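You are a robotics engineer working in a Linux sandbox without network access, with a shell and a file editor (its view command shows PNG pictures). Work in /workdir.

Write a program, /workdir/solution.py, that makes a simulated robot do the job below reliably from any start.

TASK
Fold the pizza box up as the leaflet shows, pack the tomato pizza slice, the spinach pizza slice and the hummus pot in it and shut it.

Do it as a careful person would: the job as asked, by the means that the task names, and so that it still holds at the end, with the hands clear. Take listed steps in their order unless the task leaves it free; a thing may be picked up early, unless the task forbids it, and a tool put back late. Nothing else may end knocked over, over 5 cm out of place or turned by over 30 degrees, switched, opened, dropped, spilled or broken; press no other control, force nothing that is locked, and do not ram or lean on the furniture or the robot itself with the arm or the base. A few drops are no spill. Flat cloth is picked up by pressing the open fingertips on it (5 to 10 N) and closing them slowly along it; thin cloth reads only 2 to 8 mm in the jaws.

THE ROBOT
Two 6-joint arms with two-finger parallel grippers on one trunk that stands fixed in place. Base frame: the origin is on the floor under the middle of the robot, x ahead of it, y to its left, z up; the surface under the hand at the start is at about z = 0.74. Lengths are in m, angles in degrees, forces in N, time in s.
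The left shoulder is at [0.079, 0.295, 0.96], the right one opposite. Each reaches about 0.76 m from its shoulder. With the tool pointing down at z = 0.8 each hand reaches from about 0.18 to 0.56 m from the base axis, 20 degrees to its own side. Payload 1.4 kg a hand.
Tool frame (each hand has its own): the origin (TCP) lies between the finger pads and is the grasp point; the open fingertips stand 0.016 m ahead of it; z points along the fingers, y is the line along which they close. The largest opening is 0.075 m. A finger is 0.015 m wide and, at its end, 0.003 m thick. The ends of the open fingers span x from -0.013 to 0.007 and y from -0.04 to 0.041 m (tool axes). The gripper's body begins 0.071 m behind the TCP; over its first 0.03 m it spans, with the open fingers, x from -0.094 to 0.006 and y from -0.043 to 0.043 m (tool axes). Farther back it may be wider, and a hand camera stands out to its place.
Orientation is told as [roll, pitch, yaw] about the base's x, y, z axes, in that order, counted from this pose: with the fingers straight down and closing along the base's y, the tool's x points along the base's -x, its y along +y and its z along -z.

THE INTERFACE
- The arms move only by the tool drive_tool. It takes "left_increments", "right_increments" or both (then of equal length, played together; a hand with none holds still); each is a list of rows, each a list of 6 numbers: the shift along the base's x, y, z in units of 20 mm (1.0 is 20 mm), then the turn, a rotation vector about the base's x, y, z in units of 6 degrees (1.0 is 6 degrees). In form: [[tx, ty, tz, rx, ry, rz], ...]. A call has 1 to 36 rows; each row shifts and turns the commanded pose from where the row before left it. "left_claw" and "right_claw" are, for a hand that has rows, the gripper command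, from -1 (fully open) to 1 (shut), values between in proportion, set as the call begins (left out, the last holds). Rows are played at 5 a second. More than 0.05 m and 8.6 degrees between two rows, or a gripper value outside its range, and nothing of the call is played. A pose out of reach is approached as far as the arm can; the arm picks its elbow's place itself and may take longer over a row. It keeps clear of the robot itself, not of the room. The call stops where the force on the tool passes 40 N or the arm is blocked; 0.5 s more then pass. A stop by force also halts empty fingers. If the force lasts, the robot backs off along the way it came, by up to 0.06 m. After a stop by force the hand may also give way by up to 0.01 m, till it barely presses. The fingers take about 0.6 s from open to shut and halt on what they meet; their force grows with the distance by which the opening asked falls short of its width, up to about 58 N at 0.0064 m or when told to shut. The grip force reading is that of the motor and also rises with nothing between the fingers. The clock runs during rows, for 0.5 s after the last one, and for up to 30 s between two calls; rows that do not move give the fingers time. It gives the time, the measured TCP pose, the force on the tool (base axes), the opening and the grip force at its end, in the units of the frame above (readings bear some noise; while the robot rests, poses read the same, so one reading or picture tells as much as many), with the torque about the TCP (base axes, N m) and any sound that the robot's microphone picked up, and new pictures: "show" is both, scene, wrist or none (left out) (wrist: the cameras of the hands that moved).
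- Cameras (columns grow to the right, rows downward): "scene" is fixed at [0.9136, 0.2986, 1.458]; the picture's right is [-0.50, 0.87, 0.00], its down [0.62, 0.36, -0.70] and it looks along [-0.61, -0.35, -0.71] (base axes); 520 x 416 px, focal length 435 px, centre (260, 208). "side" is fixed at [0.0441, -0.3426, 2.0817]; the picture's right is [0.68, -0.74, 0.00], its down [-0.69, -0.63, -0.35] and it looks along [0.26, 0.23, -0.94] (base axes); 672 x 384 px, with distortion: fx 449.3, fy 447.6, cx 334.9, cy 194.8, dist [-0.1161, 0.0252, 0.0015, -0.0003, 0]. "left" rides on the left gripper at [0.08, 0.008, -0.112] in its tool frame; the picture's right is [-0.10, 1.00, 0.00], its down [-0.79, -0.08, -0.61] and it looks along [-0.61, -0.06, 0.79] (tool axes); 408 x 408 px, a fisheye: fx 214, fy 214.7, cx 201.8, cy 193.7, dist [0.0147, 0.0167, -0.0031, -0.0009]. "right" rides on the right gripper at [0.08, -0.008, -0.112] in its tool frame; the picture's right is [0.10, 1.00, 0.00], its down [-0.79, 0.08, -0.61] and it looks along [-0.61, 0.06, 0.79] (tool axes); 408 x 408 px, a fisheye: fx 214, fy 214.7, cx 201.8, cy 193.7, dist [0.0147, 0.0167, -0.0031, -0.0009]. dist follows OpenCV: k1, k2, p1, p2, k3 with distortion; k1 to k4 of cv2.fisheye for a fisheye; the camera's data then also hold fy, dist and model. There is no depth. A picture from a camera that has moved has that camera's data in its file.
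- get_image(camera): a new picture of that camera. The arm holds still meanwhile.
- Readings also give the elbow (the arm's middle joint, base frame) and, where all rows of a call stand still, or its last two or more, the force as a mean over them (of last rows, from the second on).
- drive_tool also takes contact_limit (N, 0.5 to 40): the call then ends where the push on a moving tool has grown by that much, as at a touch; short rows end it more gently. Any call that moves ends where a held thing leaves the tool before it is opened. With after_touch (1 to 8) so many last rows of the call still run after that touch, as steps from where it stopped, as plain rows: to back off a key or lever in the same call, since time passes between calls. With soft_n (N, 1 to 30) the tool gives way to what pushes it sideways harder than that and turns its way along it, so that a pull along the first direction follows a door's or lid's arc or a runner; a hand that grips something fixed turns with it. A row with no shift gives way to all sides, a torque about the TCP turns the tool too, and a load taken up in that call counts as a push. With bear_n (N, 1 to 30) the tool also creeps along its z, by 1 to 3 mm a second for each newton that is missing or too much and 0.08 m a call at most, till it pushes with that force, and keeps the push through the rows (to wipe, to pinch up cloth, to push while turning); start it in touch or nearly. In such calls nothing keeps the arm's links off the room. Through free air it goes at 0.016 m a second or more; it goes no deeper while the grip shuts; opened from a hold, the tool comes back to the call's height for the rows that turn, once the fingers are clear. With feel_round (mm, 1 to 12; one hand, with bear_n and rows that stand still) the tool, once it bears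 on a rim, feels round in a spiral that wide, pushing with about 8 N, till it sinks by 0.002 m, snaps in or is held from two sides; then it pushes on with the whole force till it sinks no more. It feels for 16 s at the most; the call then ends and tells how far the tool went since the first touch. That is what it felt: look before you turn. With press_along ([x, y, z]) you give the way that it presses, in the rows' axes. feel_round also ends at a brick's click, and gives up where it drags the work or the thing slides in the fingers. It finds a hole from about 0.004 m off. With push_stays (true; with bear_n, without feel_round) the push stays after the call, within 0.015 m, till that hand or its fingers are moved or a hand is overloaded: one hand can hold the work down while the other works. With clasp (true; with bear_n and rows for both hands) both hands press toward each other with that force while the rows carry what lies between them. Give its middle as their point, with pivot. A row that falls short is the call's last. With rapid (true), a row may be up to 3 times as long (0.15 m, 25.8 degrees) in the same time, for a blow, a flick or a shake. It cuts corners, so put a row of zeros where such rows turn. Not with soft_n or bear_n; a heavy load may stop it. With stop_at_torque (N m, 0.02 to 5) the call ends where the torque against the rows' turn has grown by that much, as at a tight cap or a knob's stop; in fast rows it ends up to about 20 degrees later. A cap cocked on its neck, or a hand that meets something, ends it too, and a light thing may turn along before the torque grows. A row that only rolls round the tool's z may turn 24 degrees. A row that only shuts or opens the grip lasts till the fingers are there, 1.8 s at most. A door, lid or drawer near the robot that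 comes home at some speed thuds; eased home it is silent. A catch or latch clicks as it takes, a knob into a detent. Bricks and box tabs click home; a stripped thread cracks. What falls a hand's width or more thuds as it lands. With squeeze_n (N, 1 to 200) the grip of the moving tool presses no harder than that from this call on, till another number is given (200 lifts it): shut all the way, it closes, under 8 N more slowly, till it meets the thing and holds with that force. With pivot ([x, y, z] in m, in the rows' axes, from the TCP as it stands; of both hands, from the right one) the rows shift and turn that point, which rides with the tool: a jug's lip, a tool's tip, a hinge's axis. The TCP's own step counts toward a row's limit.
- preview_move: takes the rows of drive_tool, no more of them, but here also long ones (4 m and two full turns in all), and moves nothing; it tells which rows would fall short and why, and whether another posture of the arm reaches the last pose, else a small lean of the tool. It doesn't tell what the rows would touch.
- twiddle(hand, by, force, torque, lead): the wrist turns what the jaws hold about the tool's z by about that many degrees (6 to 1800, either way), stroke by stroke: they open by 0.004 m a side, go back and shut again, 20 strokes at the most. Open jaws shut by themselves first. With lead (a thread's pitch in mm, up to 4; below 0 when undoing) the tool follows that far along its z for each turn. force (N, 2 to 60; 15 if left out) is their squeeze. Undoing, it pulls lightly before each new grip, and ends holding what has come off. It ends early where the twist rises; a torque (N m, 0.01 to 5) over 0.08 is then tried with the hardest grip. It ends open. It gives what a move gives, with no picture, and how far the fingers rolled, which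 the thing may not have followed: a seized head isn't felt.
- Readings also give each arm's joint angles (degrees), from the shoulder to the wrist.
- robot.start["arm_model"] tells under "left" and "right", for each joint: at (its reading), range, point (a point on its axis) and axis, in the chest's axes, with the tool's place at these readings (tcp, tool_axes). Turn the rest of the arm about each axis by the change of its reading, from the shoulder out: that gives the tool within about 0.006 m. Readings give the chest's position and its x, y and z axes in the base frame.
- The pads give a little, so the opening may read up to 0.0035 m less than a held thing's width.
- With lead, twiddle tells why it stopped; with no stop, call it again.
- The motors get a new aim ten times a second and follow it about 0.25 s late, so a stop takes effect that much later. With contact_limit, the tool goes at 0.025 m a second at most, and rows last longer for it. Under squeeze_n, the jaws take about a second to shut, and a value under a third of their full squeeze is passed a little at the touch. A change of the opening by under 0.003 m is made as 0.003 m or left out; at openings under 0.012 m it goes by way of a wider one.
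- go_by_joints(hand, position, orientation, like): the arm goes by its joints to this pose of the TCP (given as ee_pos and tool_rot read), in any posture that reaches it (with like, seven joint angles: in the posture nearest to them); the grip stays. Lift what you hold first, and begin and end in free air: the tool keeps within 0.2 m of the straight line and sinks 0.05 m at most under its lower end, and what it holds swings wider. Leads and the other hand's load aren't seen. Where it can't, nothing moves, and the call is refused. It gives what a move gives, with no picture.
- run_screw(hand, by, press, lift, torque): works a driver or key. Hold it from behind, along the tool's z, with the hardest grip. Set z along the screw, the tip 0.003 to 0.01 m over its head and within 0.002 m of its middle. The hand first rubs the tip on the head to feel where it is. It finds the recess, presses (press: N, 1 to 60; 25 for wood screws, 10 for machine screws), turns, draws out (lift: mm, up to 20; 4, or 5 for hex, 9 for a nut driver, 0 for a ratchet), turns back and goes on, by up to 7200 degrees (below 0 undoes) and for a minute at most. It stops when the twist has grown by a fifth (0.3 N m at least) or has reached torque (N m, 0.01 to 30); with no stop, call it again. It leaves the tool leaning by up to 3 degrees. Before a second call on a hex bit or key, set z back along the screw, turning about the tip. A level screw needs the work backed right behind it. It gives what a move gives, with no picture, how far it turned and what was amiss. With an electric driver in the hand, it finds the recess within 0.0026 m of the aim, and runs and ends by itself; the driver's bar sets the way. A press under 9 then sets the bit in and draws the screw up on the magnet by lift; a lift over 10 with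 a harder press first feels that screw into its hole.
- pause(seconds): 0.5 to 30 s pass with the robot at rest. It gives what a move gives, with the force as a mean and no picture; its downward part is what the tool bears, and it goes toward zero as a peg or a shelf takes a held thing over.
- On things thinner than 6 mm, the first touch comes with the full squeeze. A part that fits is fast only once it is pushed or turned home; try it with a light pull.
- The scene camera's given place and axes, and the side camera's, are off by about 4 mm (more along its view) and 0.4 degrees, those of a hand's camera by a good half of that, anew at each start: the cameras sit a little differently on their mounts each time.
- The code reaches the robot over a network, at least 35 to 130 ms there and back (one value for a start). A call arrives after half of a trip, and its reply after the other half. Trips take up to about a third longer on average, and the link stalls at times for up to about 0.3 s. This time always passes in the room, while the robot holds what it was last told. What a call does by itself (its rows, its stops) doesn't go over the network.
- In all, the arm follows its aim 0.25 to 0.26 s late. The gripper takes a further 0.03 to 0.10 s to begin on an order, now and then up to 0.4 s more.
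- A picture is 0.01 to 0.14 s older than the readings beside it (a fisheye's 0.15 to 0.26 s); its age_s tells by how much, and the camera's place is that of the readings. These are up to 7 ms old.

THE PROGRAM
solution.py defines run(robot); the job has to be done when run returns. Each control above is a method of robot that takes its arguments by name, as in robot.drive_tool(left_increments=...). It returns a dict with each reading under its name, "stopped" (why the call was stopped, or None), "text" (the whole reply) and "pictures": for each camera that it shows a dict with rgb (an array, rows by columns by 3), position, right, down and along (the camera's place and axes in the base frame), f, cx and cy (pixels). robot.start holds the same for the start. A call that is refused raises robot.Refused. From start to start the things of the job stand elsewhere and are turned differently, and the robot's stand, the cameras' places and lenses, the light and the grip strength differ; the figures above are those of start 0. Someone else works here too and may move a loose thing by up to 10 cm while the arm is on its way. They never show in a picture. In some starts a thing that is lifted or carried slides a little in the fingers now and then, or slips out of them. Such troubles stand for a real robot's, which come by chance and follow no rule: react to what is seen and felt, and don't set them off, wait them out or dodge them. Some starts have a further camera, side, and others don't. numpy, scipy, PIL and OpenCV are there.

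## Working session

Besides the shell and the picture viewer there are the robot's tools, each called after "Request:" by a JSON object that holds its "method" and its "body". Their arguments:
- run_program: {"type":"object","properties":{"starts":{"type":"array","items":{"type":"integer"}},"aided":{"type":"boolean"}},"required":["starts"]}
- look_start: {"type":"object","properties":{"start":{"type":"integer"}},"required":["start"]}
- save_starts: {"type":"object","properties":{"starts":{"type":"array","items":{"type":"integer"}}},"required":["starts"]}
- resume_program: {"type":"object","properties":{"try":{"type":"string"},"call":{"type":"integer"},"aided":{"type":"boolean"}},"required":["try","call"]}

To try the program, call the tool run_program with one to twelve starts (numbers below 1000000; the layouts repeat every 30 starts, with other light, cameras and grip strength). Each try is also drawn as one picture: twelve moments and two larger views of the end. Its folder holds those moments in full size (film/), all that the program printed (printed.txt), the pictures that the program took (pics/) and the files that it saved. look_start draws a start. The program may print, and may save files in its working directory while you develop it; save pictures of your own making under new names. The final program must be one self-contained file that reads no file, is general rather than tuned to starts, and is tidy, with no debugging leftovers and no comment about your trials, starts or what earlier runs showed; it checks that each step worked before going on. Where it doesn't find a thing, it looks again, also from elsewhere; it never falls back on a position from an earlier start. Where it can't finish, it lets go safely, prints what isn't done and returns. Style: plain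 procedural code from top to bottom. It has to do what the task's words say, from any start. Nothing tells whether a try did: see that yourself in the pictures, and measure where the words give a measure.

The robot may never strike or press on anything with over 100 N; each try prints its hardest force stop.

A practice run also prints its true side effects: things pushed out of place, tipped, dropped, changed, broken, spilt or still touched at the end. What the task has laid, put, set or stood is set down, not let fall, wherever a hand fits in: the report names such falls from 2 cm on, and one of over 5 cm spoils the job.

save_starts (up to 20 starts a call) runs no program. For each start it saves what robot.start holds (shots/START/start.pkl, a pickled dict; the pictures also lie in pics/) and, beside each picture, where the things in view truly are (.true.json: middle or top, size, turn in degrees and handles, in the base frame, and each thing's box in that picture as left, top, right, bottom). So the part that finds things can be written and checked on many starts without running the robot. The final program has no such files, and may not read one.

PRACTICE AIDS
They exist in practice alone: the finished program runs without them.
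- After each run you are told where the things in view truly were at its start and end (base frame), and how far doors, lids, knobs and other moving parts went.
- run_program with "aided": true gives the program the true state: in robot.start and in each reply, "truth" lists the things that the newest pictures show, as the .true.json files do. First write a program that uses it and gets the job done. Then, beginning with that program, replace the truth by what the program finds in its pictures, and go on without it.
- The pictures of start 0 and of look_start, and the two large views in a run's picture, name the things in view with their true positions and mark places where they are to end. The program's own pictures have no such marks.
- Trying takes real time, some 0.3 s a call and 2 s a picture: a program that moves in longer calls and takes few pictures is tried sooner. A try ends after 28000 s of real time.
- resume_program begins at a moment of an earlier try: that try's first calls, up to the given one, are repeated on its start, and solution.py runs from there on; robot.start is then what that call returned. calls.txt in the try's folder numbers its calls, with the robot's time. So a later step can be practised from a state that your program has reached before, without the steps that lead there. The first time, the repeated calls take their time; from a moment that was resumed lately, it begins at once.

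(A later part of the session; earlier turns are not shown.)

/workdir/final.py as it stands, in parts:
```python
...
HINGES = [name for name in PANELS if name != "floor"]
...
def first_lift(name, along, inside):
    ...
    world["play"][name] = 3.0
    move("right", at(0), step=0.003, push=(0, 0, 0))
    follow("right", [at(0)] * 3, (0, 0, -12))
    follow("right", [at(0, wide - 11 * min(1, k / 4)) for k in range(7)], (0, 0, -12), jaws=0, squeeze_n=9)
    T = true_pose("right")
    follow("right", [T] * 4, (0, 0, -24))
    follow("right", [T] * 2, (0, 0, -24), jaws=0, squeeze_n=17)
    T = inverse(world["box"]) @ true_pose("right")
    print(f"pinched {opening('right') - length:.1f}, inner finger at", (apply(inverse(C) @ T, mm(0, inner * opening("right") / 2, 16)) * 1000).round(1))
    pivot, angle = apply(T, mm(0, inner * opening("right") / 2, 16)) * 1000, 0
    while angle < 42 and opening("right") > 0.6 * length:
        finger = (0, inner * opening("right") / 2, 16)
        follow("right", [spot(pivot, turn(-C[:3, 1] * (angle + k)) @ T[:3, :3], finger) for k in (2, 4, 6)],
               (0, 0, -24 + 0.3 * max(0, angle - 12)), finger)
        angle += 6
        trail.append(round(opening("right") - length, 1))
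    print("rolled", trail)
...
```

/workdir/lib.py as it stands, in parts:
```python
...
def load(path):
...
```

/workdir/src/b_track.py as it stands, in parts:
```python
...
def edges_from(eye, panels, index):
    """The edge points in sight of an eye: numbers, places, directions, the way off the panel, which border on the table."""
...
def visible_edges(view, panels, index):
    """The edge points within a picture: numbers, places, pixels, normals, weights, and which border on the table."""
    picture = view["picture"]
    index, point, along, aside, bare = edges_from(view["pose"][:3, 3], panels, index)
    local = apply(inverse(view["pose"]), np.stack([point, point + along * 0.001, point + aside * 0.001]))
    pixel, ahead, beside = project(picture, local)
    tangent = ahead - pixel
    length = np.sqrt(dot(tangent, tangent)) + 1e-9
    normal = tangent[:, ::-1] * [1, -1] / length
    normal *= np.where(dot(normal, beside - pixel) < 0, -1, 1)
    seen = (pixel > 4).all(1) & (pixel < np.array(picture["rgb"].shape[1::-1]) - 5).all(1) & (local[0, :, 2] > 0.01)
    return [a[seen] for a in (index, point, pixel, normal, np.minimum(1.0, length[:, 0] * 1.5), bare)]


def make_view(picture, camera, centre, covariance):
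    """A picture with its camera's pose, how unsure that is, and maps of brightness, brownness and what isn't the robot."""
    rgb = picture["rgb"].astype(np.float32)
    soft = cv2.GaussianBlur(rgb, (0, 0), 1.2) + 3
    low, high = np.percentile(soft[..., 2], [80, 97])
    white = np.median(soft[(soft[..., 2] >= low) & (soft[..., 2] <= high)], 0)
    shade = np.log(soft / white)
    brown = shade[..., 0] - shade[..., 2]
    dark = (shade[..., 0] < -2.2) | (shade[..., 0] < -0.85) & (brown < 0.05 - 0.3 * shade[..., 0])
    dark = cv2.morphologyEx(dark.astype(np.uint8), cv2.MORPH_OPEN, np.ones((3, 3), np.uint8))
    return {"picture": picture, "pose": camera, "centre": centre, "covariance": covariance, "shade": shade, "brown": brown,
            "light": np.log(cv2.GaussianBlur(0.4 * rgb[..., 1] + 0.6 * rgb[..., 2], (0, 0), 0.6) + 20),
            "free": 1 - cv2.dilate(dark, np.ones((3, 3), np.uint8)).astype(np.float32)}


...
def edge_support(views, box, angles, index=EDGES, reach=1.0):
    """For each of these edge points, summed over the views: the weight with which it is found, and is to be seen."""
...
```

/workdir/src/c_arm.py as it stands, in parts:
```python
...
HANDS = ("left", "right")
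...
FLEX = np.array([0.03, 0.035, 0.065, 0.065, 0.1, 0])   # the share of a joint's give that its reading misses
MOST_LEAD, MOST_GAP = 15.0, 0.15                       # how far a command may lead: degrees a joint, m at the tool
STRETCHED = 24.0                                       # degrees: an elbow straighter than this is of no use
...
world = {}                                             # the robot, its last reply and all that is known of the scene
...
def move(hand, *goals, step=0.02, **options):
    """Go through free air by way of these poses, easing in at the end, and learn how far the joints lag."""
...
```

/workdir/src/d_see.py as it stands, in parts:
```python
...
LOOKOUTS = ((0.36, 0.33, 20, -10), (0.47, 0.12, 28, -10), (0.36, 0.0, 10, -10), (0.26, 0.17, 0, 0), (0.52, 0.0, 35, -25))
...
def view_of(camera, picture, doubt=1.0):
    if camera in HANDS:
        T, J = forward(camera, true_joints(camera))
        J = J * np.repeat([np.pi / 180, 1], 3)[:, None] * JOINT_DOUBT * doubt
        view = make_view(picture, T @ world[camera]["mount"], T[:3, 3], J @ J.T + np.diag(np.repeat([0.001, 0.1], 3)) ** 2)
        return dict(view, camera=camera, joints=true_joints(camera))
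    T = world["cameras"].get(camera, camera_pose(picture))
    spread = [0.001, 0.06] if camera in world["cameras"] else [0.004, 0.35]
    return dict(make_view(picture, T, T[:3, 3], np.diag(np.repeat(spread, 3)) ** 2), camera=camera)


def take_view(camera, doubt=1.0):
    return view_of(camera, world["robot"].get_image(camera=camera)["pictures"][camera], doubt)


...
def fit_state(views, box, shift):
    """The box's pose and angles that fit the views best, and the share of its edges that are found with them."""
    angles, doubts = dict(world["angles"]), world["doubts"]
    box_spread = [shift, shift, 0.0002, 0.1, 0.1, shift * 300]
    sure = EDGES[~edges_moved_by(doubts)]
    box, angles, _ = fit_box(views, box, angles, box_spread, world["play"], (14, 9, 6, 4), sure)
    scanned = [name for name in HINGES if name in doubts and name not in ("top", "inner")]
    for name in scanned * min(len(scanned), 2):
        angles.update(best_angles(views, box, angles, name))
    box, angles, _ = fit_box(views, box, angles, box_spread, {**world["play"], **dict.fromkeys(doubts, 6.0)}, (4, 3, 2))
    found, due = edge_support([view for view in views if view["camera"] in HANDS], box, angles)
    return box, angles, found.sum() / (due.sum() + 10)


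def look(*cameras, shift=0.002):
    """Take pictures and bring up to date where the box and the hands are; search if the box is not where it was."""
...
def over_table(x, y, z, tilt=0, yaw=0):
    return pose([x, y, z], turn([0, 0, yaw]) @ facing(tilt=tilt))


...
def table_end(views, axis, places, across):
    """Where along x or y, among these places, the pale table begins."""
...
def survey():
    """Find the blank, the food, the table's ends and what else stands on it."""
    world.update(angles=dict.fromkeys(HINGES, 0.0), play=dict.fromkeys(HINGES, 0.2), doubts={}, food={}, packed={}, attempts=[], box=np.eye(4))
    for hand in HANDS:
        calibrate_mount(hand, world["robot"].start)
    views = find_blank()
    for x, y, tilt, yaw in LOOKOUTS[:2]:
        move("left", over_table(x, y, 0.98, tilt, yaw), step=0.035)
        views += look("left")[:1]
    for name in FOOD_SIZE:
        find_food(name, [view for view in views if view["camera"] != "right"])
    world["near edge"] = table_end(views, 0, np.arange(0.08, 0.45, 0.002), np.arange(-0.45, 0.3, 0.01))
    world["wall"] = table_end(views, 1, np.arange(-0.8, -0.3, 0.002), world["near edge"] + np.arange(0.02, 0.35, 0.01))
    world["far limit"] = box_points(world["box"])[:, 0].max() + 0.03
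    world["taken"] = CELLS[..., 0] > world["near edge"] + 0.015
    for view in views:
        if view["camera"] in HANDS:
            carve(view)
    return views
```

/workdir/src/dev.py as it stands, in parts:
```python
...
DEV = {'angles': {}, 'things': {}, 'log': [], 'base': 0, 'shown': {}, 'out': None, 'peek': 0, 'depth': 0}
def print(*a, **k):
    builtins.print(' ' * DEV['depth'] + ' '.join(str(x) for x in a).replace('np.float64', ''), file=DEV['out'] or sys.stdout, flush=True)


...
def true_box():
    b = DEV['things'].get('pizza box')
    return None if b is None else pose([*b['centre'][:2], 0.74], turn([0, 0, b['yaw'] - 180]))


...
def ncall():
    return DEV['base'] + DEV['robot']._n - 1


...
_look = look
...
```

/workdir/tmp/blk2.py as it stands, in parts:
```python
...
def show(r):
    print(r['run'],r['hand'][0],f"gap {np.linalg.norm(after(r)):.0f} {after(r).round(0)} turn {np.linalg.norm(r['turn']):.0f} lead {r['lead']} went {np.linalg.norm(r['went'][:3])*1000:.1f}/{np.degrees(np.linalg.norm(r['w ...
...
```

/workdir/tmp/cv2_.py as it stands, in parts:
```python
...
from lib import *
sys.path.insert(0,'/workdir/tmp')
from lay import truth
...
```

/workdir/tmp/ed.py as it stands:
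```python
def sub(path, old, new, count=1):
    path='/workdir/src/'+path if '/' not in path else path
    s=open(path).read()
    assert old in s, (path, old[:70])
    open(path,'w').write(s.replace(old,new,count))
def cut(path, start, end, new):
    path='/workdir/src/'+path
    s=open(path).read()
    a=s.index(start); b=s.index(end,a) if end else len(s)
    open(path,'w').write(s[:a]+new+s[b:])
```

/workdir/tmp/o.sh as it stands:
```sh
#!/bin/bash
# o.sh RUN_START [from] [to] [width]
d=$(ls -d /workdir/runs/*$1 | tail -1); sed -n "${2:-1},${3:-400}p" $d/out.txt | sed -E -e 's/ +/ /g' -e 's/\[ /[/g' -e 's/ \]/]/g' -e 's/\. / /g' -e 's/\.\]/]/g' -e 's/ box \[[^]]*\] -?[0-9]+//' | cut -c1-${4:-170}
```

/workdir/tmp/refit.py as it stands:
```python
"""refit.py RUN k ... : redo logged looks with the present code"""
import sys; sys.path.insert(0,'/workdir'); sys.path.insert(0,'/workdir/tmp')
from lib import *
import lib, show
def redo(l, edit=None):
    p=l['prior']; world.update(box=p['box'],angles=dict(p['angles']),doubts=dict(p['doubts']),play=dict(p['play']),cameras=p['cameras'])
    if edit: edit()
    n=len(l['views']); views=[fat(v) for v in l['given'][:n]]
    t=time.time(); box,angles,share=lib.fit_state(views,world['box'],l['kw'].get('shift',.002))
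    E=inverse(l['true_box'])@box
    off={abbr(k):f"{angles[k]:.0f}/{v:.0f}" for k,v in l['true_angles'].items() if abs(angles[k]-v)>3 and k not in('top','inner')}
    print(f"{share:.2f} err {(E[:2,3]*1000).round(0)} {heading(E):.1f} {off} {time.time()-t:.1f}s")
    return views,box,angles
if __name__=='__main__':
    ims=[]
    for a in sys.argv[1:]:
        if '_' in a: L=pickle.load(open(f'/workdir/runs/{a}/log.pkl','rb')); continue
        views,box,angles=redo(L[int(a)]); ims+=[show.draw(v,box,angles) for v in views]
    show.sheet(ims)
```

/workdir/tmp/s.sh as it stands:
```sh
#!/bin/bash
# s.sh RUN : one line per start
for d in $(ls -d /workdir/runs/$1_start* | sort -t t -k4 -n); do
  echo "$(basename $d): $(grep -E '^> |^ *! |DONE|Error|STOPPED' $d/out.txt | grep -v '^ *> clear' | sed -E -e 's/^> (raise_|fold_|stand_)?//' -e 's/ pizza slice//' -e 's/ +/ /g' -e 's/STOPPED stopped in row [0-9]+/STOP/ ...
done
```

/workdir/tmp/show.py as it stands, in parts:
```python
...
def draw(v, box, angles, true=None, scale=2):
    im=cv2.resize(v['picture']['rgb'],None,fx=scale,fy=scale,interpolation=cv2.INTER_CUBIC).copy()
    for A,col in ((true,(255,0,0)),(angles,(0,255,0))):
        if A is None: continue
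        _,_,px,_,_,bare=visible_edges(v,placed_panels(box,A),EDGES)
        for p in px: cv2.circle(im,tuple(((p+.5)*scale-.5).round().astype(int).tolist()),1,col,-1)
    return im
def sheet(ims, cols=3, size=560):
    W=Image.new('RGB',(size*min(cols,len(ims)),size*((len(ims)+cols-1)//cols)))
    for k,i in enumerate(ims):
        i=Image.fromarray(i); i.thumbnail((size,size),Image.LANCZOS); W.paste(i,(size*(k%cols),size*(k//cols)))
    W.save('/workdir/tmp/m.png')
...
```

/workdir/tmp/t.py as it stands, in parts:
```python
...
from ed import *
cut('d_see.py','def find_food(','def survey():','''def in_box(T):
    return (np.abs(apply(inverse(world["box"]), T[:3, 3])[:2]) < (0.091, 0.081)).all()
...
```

```bash
cd /workdir && cat src/dev.py; cat tmp/all.txt; tmp/s.sh 100
```

```text
# ================================================================ development only
import pickle, builtins, time, traceback, functools, copy, sys
np.set_printoptions(suppress=True, linewidth=200, precision=1)
TRUE = {'pizza box right side': 'near side', 'pizza box left side': 'far side', 'pizza box right front ear': 'near front ear',
        'pizza box left front ear': 'far front ear', 'pizza box right back ear': 'near back ear', 'pizza box left back ear': 'far back ear',
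        'pizza box front wall': 'front', 'pizza box wall top': 'top', 'pizza box inner wall': 'inner', 'pizza box back wall': 'back',
        'pizza box lid': 'lid', 'pizza box lid flap': 'flap', 'pizza box right lid wing': 'near wing', 'pizza box left lid wing': 'far wing'}
DEV = {'angles': {}, 'things': {}, 'log': [], 'base': 0, 'shown': {}, 'out': None, 'peek': 0, 'depth': 0}


def print(*a, **k):
    builtins.print(' ' * DEV['depth'] + ' '.join(str(x) for x in a).replace('np.float64', ''), file=DEV['out'] or sys.stdout, flush=True)


def abbr(k):
    return ''.join(w[0] for w in k.split()) if ' ' in k else k


def take_truth(reply):
    for t in reply.get('truth', []):
        if t['name'] in TRUE:
            DEV['angles'][TRUE[t['name']]] = t['now']
        else:
            DEV['things'][t['name']] = t


def true_box():
    b = DEV['things'].get('pizza box')
    return None if b is None else pose([*b['centre'][:2], 0.74], turn([0, 0, b['yaw'] - 180]))


class Spy:
    def __init__(self, robot):
        self.robot, self.start, self.Refused = robot, robot.start, robot.Refused

    def __getattr__(self, name):
        def call(**k):
            before = world.get('reply')
            reply = getattr(self.robot, name)(**k)
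            take_truth(reply)
            if name == 'drive_tool':
                for h in HANDS:
                    if h + '_increments' in k:
                        rows = np.array(k[h + '_increments'])
                        gap = pose_error(world[h]['command'], read_pose(before, h))
                        q = np.array(before[h + '_joint angles'])[JOINTS]
                        rec = dict(call=ncall(), hand=h, gap=gap[:3] * 1000, turn=np.degrees(gap[3:]), lead=solve(h, world[h]['command'], q)[0] - q, rows=rows,
                                   went=pose_error(read_pose(reply, h), read_pose(before, h)), stopped=reply.get('stopped'), force=reply[h + '_force'], push=world[h]['push'].copy(),
                                   line=[f'{f.name}:{f.lineno}' for f in traceback.extract_stack()[-7:-1] if f.name not in ('g', 'play', 'follow')], dt=reply['t'] - before['t'])
                        DEV.setdefault('drive', []).append(rec)
                        if reply.get('stopped'):
                            print('gap', rec['gap'], 'turn', rec['turn'], 'lead', rec['lead'], 'steps', (np.linalg.norm(rows[:, :3], axis=1) * 20).round(0), rec['line'][-2:])
            if reply.get('stopped'):
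                print('STOPPED', reply['stopped'][:90])
            for l in reply.get('text', '').split('\n'):
                if 'reach' in l or 'itself' in l or 'clear' in l or l.startswith('heard'):
                    print('NOTE', l[:170])
            return reply
        return call


def ncall():
    return DEV['base'] + DEV['robot']._n - 1


def changes():
    out = {}
    for k, v in DEV['angles'].items():
        if abs(v - DEV['shown'].get(k, 0)) > 1.9:
            DEV['shown'][k] = v
            out[abbr(k)] = round(v)
    return str(out).replace("'", '') if out else ''


def slim(view):
    return {k: copy.copy(v) for k, v in view.items() if k not in ('light', 'free', 'shade', 'brown')}


def fat(v):
    return dict(v, **make_view(v['picture'], v['pose'], v['centre'], v['covariance']))


def box_error():
    B = true_box()
    if B is None:
        return ''
    E = inverse(B) @ world['box']
    t = DEV['things']['pizza box']
    return f"box {t['centre'][:2]} {(t['yaw']) % 360 - 180:.0f} err {(E[:2, 3] * 1000).round(0)} {heading(E):.1f}" + (f" tilt {t['tilt']}" if t['tilt'] > 1 else '')


_look = look


def look(*cameras, **k):
    before = {h: true_pose(h) for h in HANDS}
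    prior = dict(box=world['box'], angles=dict(world['angles']), doubts=dict(world['doubts']), play=dict(world['play']), cameras=dict(world['cameras']))
    DEV['given'] = []
    views = _look(*cameras, **k)
    off = {abbr(n): f"{world['angles'][n]:.0f}/{v:.0f}" for n, v in DEV['angles'].items() if abs(world['angles'][n] - v) > 4 and n not in ('top', 'inner')}
    bend = DEV['angles'].get('top', 0) + DEV['angles'].get('inner', 0)
    if DEV['angles'] and abs(bend - front_bend()) > 4:
        off['bend'] = f"{front_bend():.0f}/{bend:.0f}"
    corr = ' '.join(str((pose_error(true_pose(h), before[h])[:3] * 1000).round(0)) for h in cameras if h in HANDS)
    seen = changes() if DEV['angles'] else str({abbr(n): round(v) for n, v in world['angles'].items() if abs(v - prior['angles'][n]) > 2 or n in prior['doubts']}).replace("'", '')
    print(f"look#{len(DEV['log'])} {','.join(cameras)} {world['share']:.2f} corr {corr} {box_error()} {seen}", 'OFF ' + str(off).replace("'", '') if off else '')
    DEV['log'].append(dict(views=[slim(v) for v in views], given=DEV['given'], prior=prior, box=world['box'], angles=dict(world['angles']), true_box=true_box(),
                           true_angles=dict(DEV['angles']), things=copy.deepcopy(DEV['things']), call=ncall(), kw=k))
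    return views


_choose = choose_station


def choose_station(stage):
    B = _choose(stage)
    if B is not world['box']:
        print(f"station {stage} {B[0, 3]:.3f} {B[1, 3]:.3f} {heading(B):.0f} cost {station_cost(stage, B, obstacles(), np.inf):.0f}, here {station_cost(stage, world['box'], obstacles(), np.inf):.0f}")
    return B


_take_view = take_view


def take_view(camera, *a, **k):
    view = _take_view(camera, *a, **k)
    DEV.setdefault('given', []).append(slim(view))
    return view


_find_food = find_food


def find_food(name, views, near=None, reach=0.34):
    keep = []
    global search_food
    plain = search_food
    def spy(*a):
        keep.append(plain(*a)); return keep[-1]
    search_food = spy
    try:
        ok = _find_food(name, views) if near is None else _find_food(name, views, near, reach)
    finally:
        search_food = plain
    T, score = keep[-1]
    t = DEV['things'].get(name)
    err = '' if t is None else f"err {((T[:2, 3] - t['centre'][:2]) * 1000).round(0)}" + ('' if name == POT else f" {(heading(T) - t['yaw'] + 180) % 360 - 180:.0f}")
    if not ok or score < 0.65 or near is None or t and name != POT and abs((heading(T) - t['yaw'] + 180) % 360 - 180) > 90:
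        print(f"food#{len(DEV.setdefault('food', []))} {name[:6]} {score:.2f} {'' if ok else 'MISSED'} {err}")
    DEV.setdefault('food', []).append(dict(name=name, views=[slim(v) for v in views], near=near, T=T, score=score, true=copy.deepcopy(t), box=world['box']))
    return ok


def food_truth():
    B = true_box()
    out = []
    for n in FOOD_SIZE:
        t = DEV['things'].get(n)
        if t:
            p = apply(inverse(B), t['centre']) * 1000
            out.append(f"{n[0]} {p.round(0)} {(t['yaw'] - heading(B)) % 180:.0f}" + (f" tilt {t['tilt']}" if t['tilt'] else ''))
    return ' | '.join(out)


def peek(hand, tag='', at=TIP):
    if DEV['peek']:
        world['robot'].get_image(camera='scene' if DEV['peek'] > 1 else hand)
    r = world['reply']
    B = true_box()
    if B is not None and np.linalg.norm(B[:2, 3] - DEV.get('was', B)[:2, 3]) > 0.0025 or B is not None and 'was' not in DEV:
        tag = f"(box {(B[:2, 3] * 1000).round(0)} {heading(B):.0f}) " + tag
        DEV['was'] = B
    print(f"{tag} {hand[0]} at {where(hand, at).round(1)} F {(world[hand]['push'][:3] @ world['box'][:3, :3]).round(1)} w {opening(hand):.1f}/{r[hand + '_grasp_force']:.0f} {changes()}")


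def save(name):
    state = {k: v for k, v in world.items() if k != 'robot'}
    pickle.dump(dict(world=state, call=ncall(), angles=DEV['angles'], things=DEV['things']), open(name + '.pkl', 'wb'))
    print('saved', name, 'at call', ncall(), 't', world['reply']['t'])


def load(path):
    import glob
    robot = world['robot']
    found = [pickle.load(open(p, 'rb')) for p in glob.glob('/workdir/runs/' + path + '.pkl')]
    s = min(found, key=lambda s: sum(np.abs(np.array(s['world']['reply'][h + '_ee_pos']) - robot.start[h + '_ee_pos']).sum() for h in HANDS))
    world.update(s['world'])
    for h in HANDS:
        world[h].setdefault('adrift', False)
    world.setdefault('packed', {})
    world.setdefault('attempts', [])
    world.update(robot=robot, reply=robot.start)
    DEV.update(base=s['call'], angles=s['angles'], things=s['things'], shown=dict(s['angles']))


def traced(f, keep):
    @functools.wraps(f)
    def g(*a, **k):
        args = ' '.join(str(x) for x in a if isinstance(x, (str, int)))
        print('>', f.__name__, args)
        DEV['depth'] += 1
        try:
            result = f(*a, **k)
        except Exception as e:
            print('!', type(e).__name__, e)
            raise
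        finally:
            DEV['depth'] -= 1
        if keep:
            n = DEV['count'] = DEV.get('count', 0) + 1
            save(f'{n:02d}_' + (f.__name__ + '_' + args).strip('_').replace(' ', '_'))
        return result
    return g


for _n in 'survey raise_near_side raise_far_side fold_ears fold_front raise_lid_parts stand_back pack_next shut_lid'.split():
    if _n in globals():
        globals()[_n] = traced(globals()[_n], True)
for _n in 'clear_hands carry_box slide_blank first_lift press_down sweep twist_ear scoop prebend roll seat raise_back fetch lower_lid tuck pick put draw_in'.split():
    if _n in globals():
        globals()[_n] = traced(globals()[_n], False)


def dev_run(robot):
    DEV.update(out=open('out.txt', 'w'), robot=robot)
    t0 = time.time()
    take_truth(robot.start)
    start_arms(Spy(robot))
    try:
        script()
    except BaseException:
        print(traceback.format_exc()[-1500:])
    finally:
        print(f'end: call {ncall()} t {world["reply"]["t"]} real {time.time() - t0:.0f} s cpu {time.process_time():.0f} s')
        pickle.dump(DEV['log'], open('log.pkl', 'wb'))
        pickle.dump(DEV.get('food', []), open('food.pkl', 'wb'))
        pickle.dump(DEV.get('drive', []), open('drive.pkl', 'wb'))
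try:
    survey()
    for step in (raise_near_side, raise_far_side, fold_ears, fold_front, raise_lid_parts, stand_back):
        until_done(step, step.__name__, 3)
    until_done(pack_next, "pack", 6)
    print(food_truth())
    until_done(shut_lid, "lid", 3)
    print("ALL DONE", food_truth())
except NotDone as e:
    print("NOT DONE", e)
clear_hands()
100_start10: survey ;near_side ; ! Halted the box was not seen;near_side ; ! Halted the box was not seen;near_side ; ! Halted the box was not seen;NOT DONE raise_near_side;  call 68 t 143.7 real 182 s cpu 29 s
100_start11: survey ;near_side ; STOP (left hand): the arm was blocked (hand on something outside); the com;far_side ;ears ;front ; STOP (left hand): the held thing left the tool; the commanded pose is now ;lid_parts ;back ;pack_next ;shut_lid ;ALL DONE t [-24. -36. 11.] 90 | s [-27. 24. 11.] 89 | h [59. -6. 13.] 97;  call 819 t 1463.4 real 983 s cpu 58 s
100_start12: survey ;near_side ;far_side ; STOP (left hand): the arm was blocked (hand on something outside); the com;ears ;front ;lid_parts ;back ;pack_next ; STOP (left hand): the held thing left the tool; the commanded pose is now ;pack_next ;shut_lid ;ALL DONE t [-22. -42. 11.] 89 | s [-24. 23. 11.] 89 | h [58. -6. 13.] 154;  call 728 t 1371.5 real 939 s cpu 62 s
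100_start13: survey ;near_side ; ! Halted the box was not seen;near_side ; ! Halted the box was not seen;near_side ; ! Halted the box was not seen;NOT DONE raise_near_side;  call 79 t 154.0 real 209 s cpu 32 s
100_start14: survey ;near_side ;far_side ; STOP (left hand): the arm was blocked (hand on something outside); the com;ears ;front ;lid_parts ;back ;pack_next ; STOP (left hand): the force on the tool passed its limit at 40 N (the read; ! Halted stopped in row 3 (left hand): the force on the tool passed its li;pack_next ;shut_lid ;ALL DONE t [-27. -39. 11.] 90 | s [-30. 28. 11.] 90 | h [51. -7. 13.] 65;  call 854 t 1520.3 real 991 s cpu 67 s
100_start15: survey ;near_side ; STOP (left hand): the arm was blocked (hand on something outside); the com; ! Halted a push could not be kept up;near_side ; STOP (left hand): the arm was blocked (hand on something outside); the com;far_side ; STOP (right hand): the held thing left the tool; the commanded pose is now;ears ;front ; STOP (left hand): the held thing left the tool; the commanded pose is now ;lid_parts ;back ;pack_next ;shut_lid ;ALL DONE t [-24. -38. 11.] 91 | s [-25. 29. 10.] 90 | h [55. -3. 13.] 107;  call 898 t 1645.2 real 1085 s cpu 63 s
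100_start16: survey ;near_side ; STOP (left hand): the arm was blocked (hand on something outside); the com; ! Halted a push could not be kept up;near_side ; STOP (left hand): the arm was blocked (hand on something outside); the com; ! Halted a push could not be kept up;near_side ; STOP (left hand): the arm was blocked (hand on something outside); the com; ! Halted a push could not be kept up;NOT DONE raise_near_side;  call 124 t 252.3 real 260 s cpu 25 s
100_start17: survey ;near_side ; STOP (left hand): the arm was blocked (hand on something outside); the com; ! Halted a push could not be kept up;near_side ; STOP (left hand): the arm was blocked (hand on something outside); the com; ! Halted a push could not be kept up;near_side ;far_side ;ears ;front ;lid_parts ; STOP (right hand): the arm was blocked (hand on something outside); the co;lid_parts ;back ;pack_next ;shut_lid ;ALL DONE t [-24. -35. 11.] 90 | s [-25. 33. 11.] 91 | h [58. -5. 13.] 57;  call 957 t 1743.9 real 1105 s cpu 65 s
100_start18: survey ;near_side ; STOP (left hand): the arm was blocked (hand on something outside); the com;far_side ; STOP (right hand): the arm was blocked (hand on something outside); the co;ears ;front ;lid_parts ; STOP (right hand): the arm was blocked (hand on something outside); the co;back ;pack_next ;NOT DONE pack;  call 1141 t 2097.5 real 1349 s cpu 140 s
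100_start19: survey ; ! Halted the box was not seen;  call 10 t 8.7 real 9 s cpu 3 s
100_start8: survey ;near_side ; STOP (left hand): the arm was blocked (hand on something outside); the com; ! Halted a push could not be kept up;near_side ; STOP (left hand): the arm was blocked (hand on something outside); the com; ! Halted a push could not be kept up;near_side ; STOP (left hand): the arm was blocked (hand on something outside); the com; ! Halted a push could not be kept up;NOT DONE raise_near_side;  call 115 t 230.1 real 257 s cpu 25 s
100_start9: survey ;near_side ; STOP (left hand): the arm was blocked (hand on something outside); the com;far_side ;ears ;front ;lid_parts ; STOP (right hand): the arm was blocked (hand on something outside); the co;lid_parts ;NOT DONE raise_lid_parts;  call 681 t 1241.5 real 824 s cpu 43 s
```

```bash
cd /workdir && cat > tmp/e1.py <<'EOF'
import sys; sys.path.insert(0,'/workdir/tmp')
from ed import *
sub('b_track.py','''    index, point, along, aside, bare = edges_from(view["pose"][:3, 3], panels, index)
    local =''','''    eye = view["pose"][:3, 3]
    index, point, along, aside, bare = edges_from(eye, panels, index)
    behind = eye + (point - eye) * ((eye[2] - panels[0, 2, 3]) / np.maximum(eye[2] - point[:, 2], 0.001))[:, None]
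    bare &= behind[:, 0] > view["table"] + 0.004
    local =''')
sub('b_track.py','''def make_view(picture, camera, centre, covariance):
    """A picture with its camera's pose, how unsure that is, and maps of brightness, brownness and what isn't the robot."""''','''def make_view(picture, camera, centre, covariance, table):
    """A picture with its camera's pose and how unsure that is, where the table begins, and maps of what it shows."""''')
sub('b_track.py','''"covariance": covariance, "shade": shade, "brown": brown,''','''"covariance": covariance, "table": table, "shade": shade, "brown": brown,''')
sub('d_see.py','''        view = make_view(picture, T @ world[camera]["mount"], T[:3, 3], J @ J.T + np.diag(np.repeat([0.001, 0.1], 3)) ** 2)
''','''        covariance = J @ J.T + np.diag(np.repeat([0.001, 0.1], 3)) ** 2
        view = make_view(picture, T @ world[camera]["mount"], T[:3, 3], covariance, world["near edge"])
''')
sub('d_see.py','''np.diag(np.repeat(spread, 3)) ** 2), camera=camera)''','''np.diag(np.repeat(spread, 3)) ** 2, world["near edge"]), camera=camera)''')
sub('d_see.py','''    found, due = edge_support([view for view in views if view["camera"] in HANDS], box, angles)
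    return box, angles, found.sum() / (due.sum() + 10)''','''    supports = [edge_support(some, box, angles) for some in (views, [view for view in views if view["camera"] in HANDS])]
    return box, angles, max(found.sum() / (due.sum() + 10) for found, due in supports)''')
sub('d_see.py','''    world.update(angles=dict.fromkeys(HINGES, 0.0), play=dict.fromkeys(HINGES, 0.2), doubts={}, food={}, packed={}, attempts=[], box=np.eye(4))
''','''    world.update(angles=dict.fromkeys(HINGES, 0.0), play=dict.fromkeys(HINGES, 0.2), doubts={}, food={}, packed={}, attempts=[], box=np.eye(4))
    world["near edge"] = 0.0
''')
sub('d_see.py','''    for x, y, tilt, yaw in LOOKOUTS[:2]:
        move("left", over_table(x, y, 0.98, tilt, yaw), step=0.035)
        views += look("left")[:1]
''','''    for x, y, tilt, yaw in LOOKOUTS[:2]:
        world["near edge"] = table_end(views, 0, np.arange(0.08, 0.45, 0.002), np.arange(-0.45, 0.3, 0.01))
        move("left", over_table(x, y, 0.98, tilt, yaw), step=0.035)
        try:
            views += look("left")[:1]
        except Halted:
            views.append(take_view("left"))
''')
sub('d_see.py','''    world["near edge"] = table_end(views, 0, np.arange(0.08, 0.45, 0.002), np.arange(-0.45, 0.3, 0.01))
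    world["wall"]''','''    world["wall"]''')
sub('dev.py',"v['centre'], v['covariance']))","v['centre'], v['covariance'], v.get('table', world.get('near edge', 0))))")
sub('dev.py','''    views = _look(*cameras, **k)
''','''    try:
        views = _look(*cameras, **k)
    except Halted as e:
        print(f"look#{len(DEV['log'])} {','.join(cameras)} {world['share']:.2f} {e}")
        DEV['log'].append(dict(views=DEV['given'][:len(cameras)], given=DEV['given'], prior=prior, box=world['box'], angles=dict(world['angles']), true_box=true_box(),
                               true_angles=dict(DEV['angles']), things=copy.deepcopy(DEV['things']), call=ncall(), kw=k))
        raise
''')
sub('c_arm.py','15.0, 0.15 ','15.0, 0.135')
EOF
python3 tmp/e1.py && ./build.py && tmp/o.sh 100_start10 1 30 && tmp/o.sh 100_start13 1 30
```

```text
2182 lines
> survey 
 look#0 left 0.64 corr [-2 1 2] err [6 -10] -0.4 
 look#1 left 0.70 corr [2 1 -5] err [5 -10] -0.2 
 food#0 tomato 2.58 err [3 -7] 3
 food#1 spinac 4.02 err [2 -6] -1
 food#2 hummus 3.84 err [6 -10]
saved 01_survey at call 10 t 12.7
> raise_near_side 
 station start 0.440 -0.148 5 cost 25, here 100
 > slide_blank 
 > press_down right -20 -25 8
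 look#2 right 0.66 corr [-1 -0 2] err [5 -10] -0.1 
 look#3 right,scene,side 0.51 corr [-0 2 -1] err [3 -8] 0.4 
 station start 0.440 -0.148 6 cost 21, here 38
 > first_lift near side 0 2
 ! Halted the box was not seen
 ! Halted the box was not seen
> clear_hands 
look#4 left,right,scene,side 0.57 corr [-1 -2 1] [1 1 -1] err [3 -7] 0.3 
> raise_near_side 
 station start 0.440 -0.148 6 cost 24, here 41
 > first_lift near side 0 2
 ! Halted the box was not seen
 ! Halted the box was not seen
> clear_hands 
look#5 left,right,scene,side 0.56 corr [-0 -0 -1] [-0 0 0] err [3 -7] 0.4 
> raise_near_side 
 station start 0.440 -0.148 6 cost 25, here 40
 > first_lift near side 0 2
 ! Halted the box was not seen
> survey 
 look#0 left 0.80 corr [-1 -3 1] err [3 4] 0.0 
 look#1 left 0.76 corr [-0 2 2] err [2 4] 0.1 
 food#0 tomato 3.26 err [2 2] -1
 food#1 spinac 2.78 err [3 1] 1
 food#2 hummus 3.67 err [6 2]
saved 01_survey at call 10 t 11.4
> raise_near_side 
 station start 0.440 -0.223 9 cost 6, here 100
 > slide_blank 
 > press_down right -20 -25 8
 look#2 right 0.64 corr [-1 -3 -10] err [6 5] 0.0 
 look#3 right,scene,side 0.62 corr [-1 -1 2] err [3 3] 0.2 
 station start 0.440 -0.235 10 cost 8, here 16
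 > slide_blank 
 > press_down right -20 -25 8
 look#4 right 0.56 corr [0 0 -1] err [4 3] 0.1 
 look#5 right,scene,side 0.61 corr [-1 0 0] err [3 2] 0.3 
 > first_lift near side 0 2
 ! Halted the box was not seen
 ! Halted the box was not seen
> clear_hands 
look#6 left,right,scene,side 0.65 corr [1 1 1] [-2 1 6] err [3 2] 0.3 
> raise_near_side 
 > first_lift near side 0 2
 ! Halted the box was not seen
 ! Halted the box was not seen
> clear_hands 
look#7 left,right,scene,side 0.64 corr [0 1 0] [-0 0 -0] err [3 2] 0.3 
> raise_near_side 
```

```bash
cd /workdir && cat > tmp/t1.py <<'EOF'
import sys; sys.path.insert(0,'/workdir'); sys.path.insert(0,'/workdir/tmp')
from lib import *
import refit, show
ims=[]
for run,ks in (('100_start10',(0,2,3)),('100_start13',(2,4,5))):
    w=pickle.load(open(f'/workdir/runs/{run}/01_survey.pkl','rb'))['world']
    L=pickle.load(open(f'/workdir/runs/{run}/log.pkl','rb'))
    print(run,w['near edge'])
    for k in ks:
        for e in (0,w['near edge']):
            world['near edge']=e
            views,box,angles=refit.redo(L[k])
        ims.append(show.draw(views[0],box,angles))
show.sheet(ims,3,420)
EOF
python3 tmp/t1.py
```

```text
100_start10 0.32800000000000024
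0.64 err [  6. -10.] -0.4 {} 0.1s
0.64 err [  6. -10.] -0.4 {} 0.1s
0.66 err [  5. -10.] -0.1 {} 0.1s
0.66 err [  5. -10.] -0.1 {} 0.1s
0.62 err [ 3. -8.] 0.4 {} 0.2s
0.71 err [ 3. -8.] 0.4 {} 0.2s
100_start13 0.32800000000000024
0.64 err [6. 5.] 0.0 {} 0.1s
0.64 err [6. 5.] 0.0 {} 0.1s
0.56 err [4. 3.] 0.1 {} 0.1s
0.63 err [5. 3.] 0.1 {} 0.1s
0.74 err [3. 2.] 0.3 {} 0.2s
0.83 err [3. 2.] 0.3 {} 0.2s
```

View /workdir/tmp/m.png

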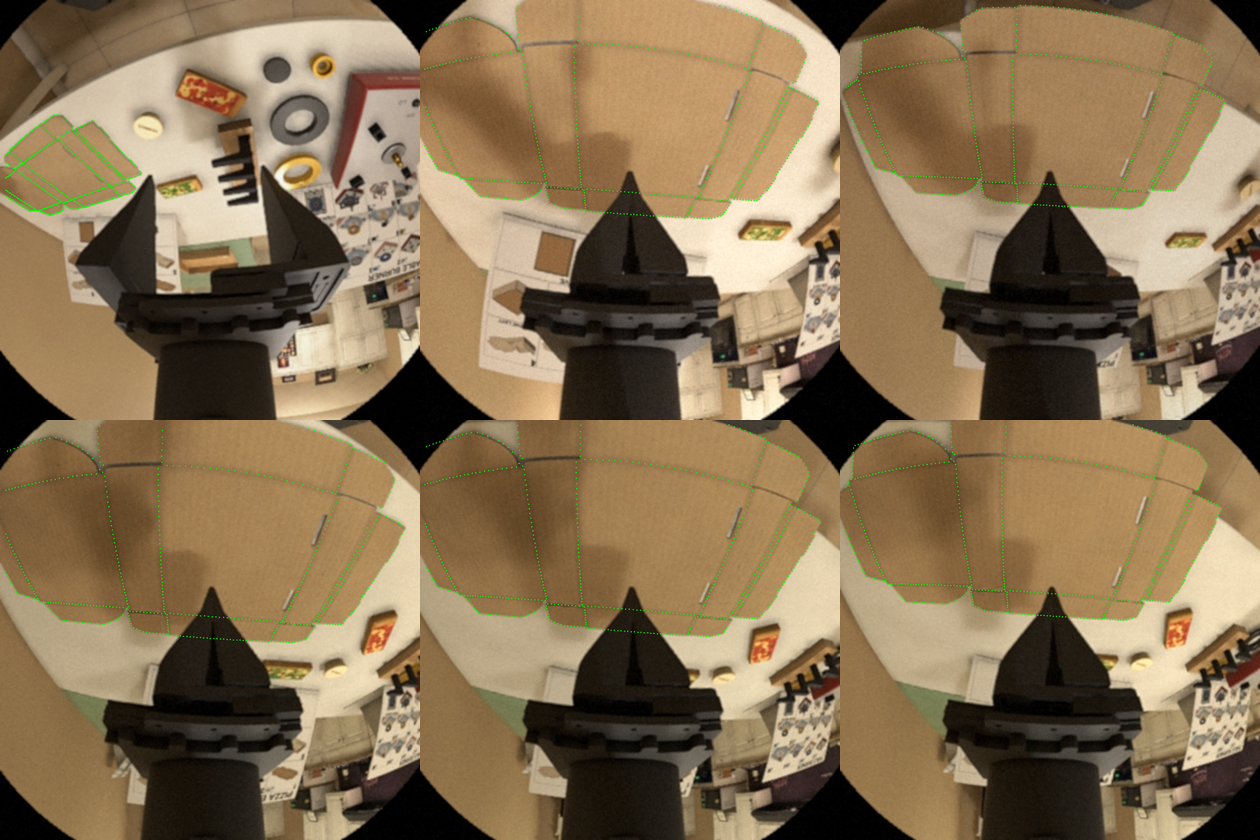

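```bash
cd /workdir && grep -h -A4 "> first_lift" runs/100_start*/out.txt runs/087_start*/out.txt | grep -E "first_lift|pinched|rolled|STOPPED" | sed -E 's/ +/ /g; s/> first_lift/\n/; s/inner finger at//; s/STOPPED.{20}//' | tr -d '\n' | sed -E 's/ (near|far|inner|flap)/\n\1/g' | cut -c1-130 | sort | awk 'NF>4' | sed -E 's/pinched//; s/rolled//; s/, / /g' | head -120
```

```text
far side 0 2  -0.7  [ 1. -0.1 3. ] gap [-86.9 -25.6 -60.4] turn [-3.6 12.5 0.9] lead [ 1.9 3. 10.9 -1.1 -2.7 1.8] steps [2
far side 0 2  -1.4  [0.7 1.6 0.9]  [(-1.4) (-1.7) (-3.2) (-3.2) (-4.4) (-4.4) (-4.4)] 
far side 0 2  -2.0  [3.8 1.9 1.2]  [(-2.2) (-2.4) (-2.7) (-3.1) (-4.5) (-4.5) (-4.5)] 
far side 0 2  -2.4  [3.4 2. 1.5]  [(-2.7) (-2.7) (-3.0) (-3.3) (-3.3) (-4.7) (-4.7)] 
far side 0 2  -2.9  [ 2.9 -0.2 3. ]  [(-3.2) (-3.2) (-3.2) (-3.2) (-4.0) (-4.3) (-4.7)] 
far side 0 2  -3.2  [3.6 2.3 1.8] gap [-88.1 -33.7 -68.4] turn [-4.1 12.9 0.5] lead [ 1.2 3.1 12.1 -2. -2.9 1.6] steps [1.
far side 0 2  -6.8  [ 8.6 1.5 -0.4]  [(-6.8) (-26.9)] 
far side 0 ight hand): the arm was blocked (hand on something outside); the comman 
far side 0  -2.1  [5. 1.2 1.7]  [(-2.4) (-2.9) (-3.1) (-3.4) (-4.4) (-4.6) (-4.6)] 
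far side 0  -4.5  [ 2.8 -1.7 2.8]  [(-4.5) (-4.5) (-4.5) (-4.5) (-4.5) (-5.1) (-5.1)] 
far side 0  0.9  [-0. 2.4 1.9]  [(0.5) (0.2) (-3.2) (-3.5) (-3.5) (-3.9) (-3.9)] 
far wing -220 2  -0.3  [-0.2 1.3 1.1]  [(-0.6) (-0.6) (-1.0) (-3.2) (-3.2) (-3.6) (-3.6)] 
far wing -220 2  -0.6  [ 1.6 -0.4 -0.5]  [(-0.9) (-1.2) (-1.5) (-2.6) (-2.9) (-3.2) (-3.2)] 
far wing -220 2  -1.9  [1.2 2.4 1.7] gap [-99.3 -3.2 -60.2] turn [ 1.1 14.4 -1.7] lead [ 0.9 2.9 11.4 -0.5 -3.3 3.2] steps
far wing -220 2  -2.9  [5.2 1.4 0.5] gap [-106.3 -8.8 -64. ] turn [ 0.1 16. -0.5] lead [ 0.6 2.9 11.5 1.2 -2.7 2. ] steps 
far wing -220 2  -3.2  [3.8 0.2 0.4]  [(-3.5) (-3.5) (-3.5) (-29.4)] 
far wing -220 2  -3.7  [ 4. 2. -0.3]  [(-3.7) (-26.5)] 
far wing -220 2  -5.8  [5. 0.1 2.1]  [(-5.8) (-40.6)] 
far wing -220 2  -6.6  [7. 0.9 1. ]  [(-24.6)] 
far wing -220 2  0.4  [0.6 1.6 0.1]  [(0.3) (0.1) (-2.4) (-2.8) (-3.0) (-3.2) (-3.2)] 
far wing -220 ight hand): the arm was blocked (hand on something outside); the comman 
far wing -220 ight hand): the arm was blocked (hand on something outside); the comman 
far wing -220 ight hand): the arm was blocked (hand on something outside); the comman 
far wing -220  -1.0  [1.7 2. 0.3]  [(-1.3) (-1.3) (-2.2) (-35.5)] 
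far wing -220  -1.7  [ 1.2 -0. 1.2] gap [-97.8 -3.8 -61.4] turn [ 0.7 14.5 -0.8] lead [ 1.1 3.5 10.5 0.2 -2.8 2.7] steps [
far wing -220  -3.1  [ 1.1 3.1 -0.5]  [(-3.1) (-3.4) (-3.4) (-3.4) (-3.4) (-3.4) (-3.4)] 
far wing -220  -3.2  [4. 1.8 1.3]  [(-3.5) (-3.5) (-4.2) (-4.2) (-4.2) (-4.2) (-4.2)] 
far wing -220  -4.0  [ 5.4 1.3 -0.7]  [(-4.0) (-4.0) (-4.0) (-4.0) (-4.0) (-4.0) (-4.0)] 
far wing -220  -4.0  [1.8 1.1 0.7] gap [-98. -5.5 -60.1] turn [ 0.9 14.6 -1.7] lead [ 0.7 3.6 10.2 0.3 -2.9 3.5] steps [1.
far wing -220  -6.2  [5.7 0.4 2.4]  [(-6.2) (-33.6)] 
far wing -220  -6.3  [7.4 0.1 1.3]  [(-30.1)] 
far wing -220  -6.9  [6.3 0.3 0.4]  [(-40.6)] 
flap 0 2  -0.3  [ 1.7 -4. 0.5]  [(-0.7) (-1.1) (-1.1) (-1.4) (-1.8) (-2.6) (-2.6)] 
flap 0 2  -3.7  [ 5.5 -1.1 1. ]  [(-3.7) (-3.7) (-3.7) (-3.7) (-3.7) (-3.7) (-3.7)] 
flap 0 2  -8.5  [6.9 4.8 0. ]  [(-20.8)] 
flap 0 2  0.2  [ 2.5 -7.1 -2.6]  [(0.0) (-0.3) (-0.5) (-0.8) (-2.3) (-2.6) (-2.8)] 
flap 0 2  0.2  [-0.3 2.3 0.5]  [(0.2) (-0.2) (-0.5) (-1.9) (-2.6) (-2.6) (-2.9)] 
flap 0 2  0.2  [-1.7 2.5 0.2]  [(0.0) (-0.2) (-0.6) (-1.5) (-2.5) (-2.7) (-2.9)] 
flap 0 2  1.5  [-2.6 1.1 -0.2]  [(1.2) (0.9) (0.3) (-2.0) (-2.6) (-2.6) (-2.9)] 
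flap 0  1.4  [-1.9 -0.5 0.5]  [(1.1) (0.8) (-2.5) (-2.5) (-2.8) (-2.8) (-2.8)] 
inner 0 2  -0.3  [ 0.6 -5. 1.1]  [(-0.3) (-0.6) (-0.8) (-2.8) (-2.8) (-3.1) (-3.3)] 
inner 0 2  -0.6  [-0. -1.8 1.8]  [(-0.8) (-1.0) (-1.0) (-2.3) (-2.9) (-3.1) (-3.3)] 
inner 0 2  -2.3  [2. 1.8 1. ]  [(-2.3) (-2.6) (-2.6) (-2.9) (-2.9) (-2.9) (-3.3)] 
inner 0 2  0.6  [-0.7 -0.4 3.2]  [(0.6) (0.2) (0.2) (-0.2) (-0.6) (-3.1) (-3.1)] 
inner 0 2  0.8  [-1. -1.8 2. ]  [(0.8) (0.5) (0.5) (-1.9) (-3.0) (-3.0) (-3.3)] 
inner 0 2  0.9  [ 0.7 -1. 2. ]  [(0.6) (0.3) (0.3) (-0.3) (-3.0) (-3.0) (-3.3)] 
inner 0 2  2.5  [-3.8 4.9 1.1]  [(2.2) (2.2) (1.9) (1.6) (1.2) (0.9) (0.3)] 
near side 0 2  -1.1  [1.4 2.4 1.4]  [(-1.4) (-1.7) (-2.0) (-3.2) (-4.1) (-4.1) (-4.1)] 
near side 0 2  -3.0  [ 4.1 -5.4 -1.5]  [(-3.0) (-3.9) (-3.9) (-28.8)] 
near side 0 2  -3.0  [3.2 1.4 0.9]  [(-3.0) (-3.0) (-3.3) (-3.3) (-4.7) (-4.7) (-4.7)] 
near side 0 2  -3.1  [ 4.4 -1.3 -1. ]  [(-3.6) (-3.9) (-3.9) (-19.4) (-49.1)] 
near side 0 2  -3.2  [3.8 2. 0.8]  [(-3.5) (-3.8) (-3.8) (-4.4) (-4.4) (-4.4) (-4.7)] 
near side 0 2  -3.8  [3.9 1.4 1.7]  [(-3.8) (-3.8) (-3.8) (-3.8) (-5.0) (-5.0) (-5.0)] 
near side 0 2  0.2  [0.3 1.1 1.5]  [(-0.1) (-0.1) (-0.5) (-3.5) (-4.6) (-4.6) (-4.6)] 
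near side 0 2  0.5  [2. 1.7 3.6]  [(0.5) (0.1) (-0.3) (-0.3) (-4.7) (-4.7) (-4.7)] 
near side 0 2  0.7  [0.9 1.5 1.3]  [(0.5) (0.3) (-0.1) (-3.5) (-4.3) (-4.3) (-4.8)] 
near side 0 eft hand): the arm was blocked (hand on something outside); the command 
near side 0  -1.8  [ 1.8 -2.1 -0.7]  [(-2.1) (-2.4) (-2.7) (-3.6) (-4.7) (-4.7) (-4.7)] 
near side 0  1.2  [-0.6 0.7 0.1]  [(0.9) (0.4) (-2.6) (-3.6) (-4.9) (-4.9) (-4.9)] 
near wing -220 2  -1.6  [ 1.8 -1. -0.1]  [(-1.9) (-2.1) (-2.4) (-2.9) (-3.1) (-3.1) (-3.4)] 
near wing -220 2  -2.1  [2.3 1.8 3.1]  [(-2.5) (-2.5) (-2.9) (-2.9) (-35.0)] 
near wing -220 2  -3.6  [3.3 0.8 1.1]  [(-3.6) (-3.6) (-32.6)] 
near wing -220 2  0.3  [-0.4 -0.4 1.3]  [(0.0) (-0.3) (-0.6) (-2.6) (-3.2) (-3.2) (-3.2)] 
near wing -220 2  0.8  [ 1.5 -0.3 -0.2]  [(0.8) (0.5) (0.2) (-2.5) (-3.1) (-3.1) (-3.4)] 
near wing -220 2  1.2  [-1.6 0.4 2.4]  [(0.9) (0.6) (0.3) (-1.2) (-3.1) (-3.1) (-3.1)] 
near wing -220 2  5.0  [-4.2 0.1 2.2]  [(5.0) (4.3) (3.9) (-2.9) (-3.2) (-3.2) (-3.2)] 
near wing -220  -0.1  [-0.5 0.5 0.8]  [(-0.3) (-0.5) (-1.6) (-2.8) (-3.0) (-3.2) (-3.2)] 
near wing -220  -1.4  [0.5 2.7 2.5]  [(-1.4) (-1.7) (-2.1) (-2.1) (-2.9) (-3.2) (-3.6)] 
```

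```bash
cd /workdir && n=$(grep -n "> raise_lid_parts" runs/100_start9/out.txt | head -1 | cut -d: -f1); tmp/o.sh 100_start9 $n 400 190
```

```text
> raise_lid_parts 
 station near wing 0.380 -0.050 6 cost 0, here 3
 > carry_box 
 look#38 right 0.72 corr [-1 -5 -1] err [14 9] -0.1 
 look#39 right,scene,side 0.78 corr [6 -1 -4] err [7 13] 0.2 
 > first_lift near wing -220 2
 look#40 right 0.80 corr [-5 3 0] err [8 11] 0.8 
 pinched -1.6, inner finger at [1.8 -1 -0.1]
 rolled [(-1.9), (-2.1), (-2.4), (-2.9), (-3.1), (-3.1), (-3.4)]
 > first_lift far wing -220 2
 look#41 right 0.73 corr [3 2 6] err [6 9] 0.4 {nw: 17} 
 pinched -2.9, inner finger at [5.2 1.4 0.5]
 gap [-106.3 -8.8 -64] turn [0.1 16 -0.5] lead [0.6 2.9 11.5 1.2 -2.7 2] steps [3 4 3 2 0] ['start_panel:1364', 'first_lift:1346']
 STOPPED stopped in row 5 (right hand): the arm was blocked (hand on something outside); the comman
 rolled [(-2.9), (-2.9), (-2.9), (-2.9), (-40.6)]
 > first_lift far wing -220
 look#42 right 0.65 corr [6 1 1] err [8 7] 2.2 {fw: 9} OFF {fw: 4/9}
 pinched -3.1, inner finger at [1.1 3.1 -0.5]
 rolled [(-3.1), (-3.4), (-3.4), (-3.4), (-3.4), (-3.4), (-3.4)]
 > first_lift flap 0 2
 look#43 right 0.65 corr [-5 4 -4] err [5 4] 1.2 {fw: 22} 
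 pinched 0.2, inner finger at [2.5 -7.1 -2.6]
 rolled [(0.0), (-0.3), (-0.5), (-0.8), (-2.3), (-2.6), (-2.8)]
 > press_down left 0 -58 26
 look#44 left 0.70 corr [-4 -2 6] err [5 5] 0.8 {flap: 15} 
 > sweep far wing -187 165
 look#45 right 0.75 corr [1 -3 1] err [4 7] 1.0 
 look#46 right 0.66 corr [2 -0 -1] err [4 9] 1.9 {fw: 82} OFF {fw: 78/82}
 felt ((75.4752525464853), (27.27772045167972))
 look#47 right 0.54 corr [-6 -1 -1] err [8 9] -0.1 {fw: 129} OFF {fw: 121/129}
 felt ((130.388945820528), (17.116815344273203))
 swept to 177 lever 24 extra -2.0
 look#48 right 0.74 corr [1 -0 -2] err [8 10] -0.5 {fw: 93} 
 > sweep near wing -187 165
 look#49 right 0.73 corr [-3 -2 -2] err [9 11] -0.3 
 look#50 right 0.83 corr [4 2 1] err [12 11] -0.2 {nw: 71} 
 felt ((71.82312086648821), (30.492832428143124))
 look#51 right 0.87 corr [2 1 2] err [14 10] 0.1 {nw: 120} 
 felt ((118.12620052187377), (20.403439188130832))
 swept to 177 lever 21 extra -2.0
 look#52 right 0.88 corr [-1 -1 -6] err [14 13] 0.0 {nw: 92} 
 > sweep flap 0 100
 look#53 right 0.84 corr [0 7 5] err [14 9] -0.1 
 swept to 20 lever 31 extra 4.4
 look#54 right 0.82 corr [1 -1 -1] err [14 7] 0.5 OFF {flap: 11/17}
saved 06_raise_lid_parts at call 605 t 1101.6
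> raise_lid_parts 
 > press_down left 0 -58 26
 look#55 left 0.77 corr [3 2 1] err [12 9] 0.9 
 > sweep flap 0 100
 look#56 right 0.88 corr [-1 2 2] err [11 8] 0.5 
 swept to 30 lever 30 extra 4.4
 look#57 right 0.84 corr [0 -1 -2] err [11 9] 0.7 OFF {flap: 12/17}
saved 07_raise_lid_parts at call 641 t 1166.0
> raise_lid_parts 
 > press_down left 0 -58 26
 look#58 left 0.80 corr [-0 1 -2] err [9 9] 1.0 OFF {nbe: 87/83}
 > sweep flap 0 100
 look#59 right 0.88 corr [-2 1 2] err [8 9] 0.6 
 swept to 14 lever 30 extra 4.5
 look#60 right 0.85 corr [1 -1 -3] err [8 9] 0.8 OFF {flap: 12/17}
saved 08_raise_lid_parts at call 675 t 1227.3
NOT DONE raise_lid_parts
> clear_hands 
end: call 681 t 1241.5 real 824 s cpu 43 s
```

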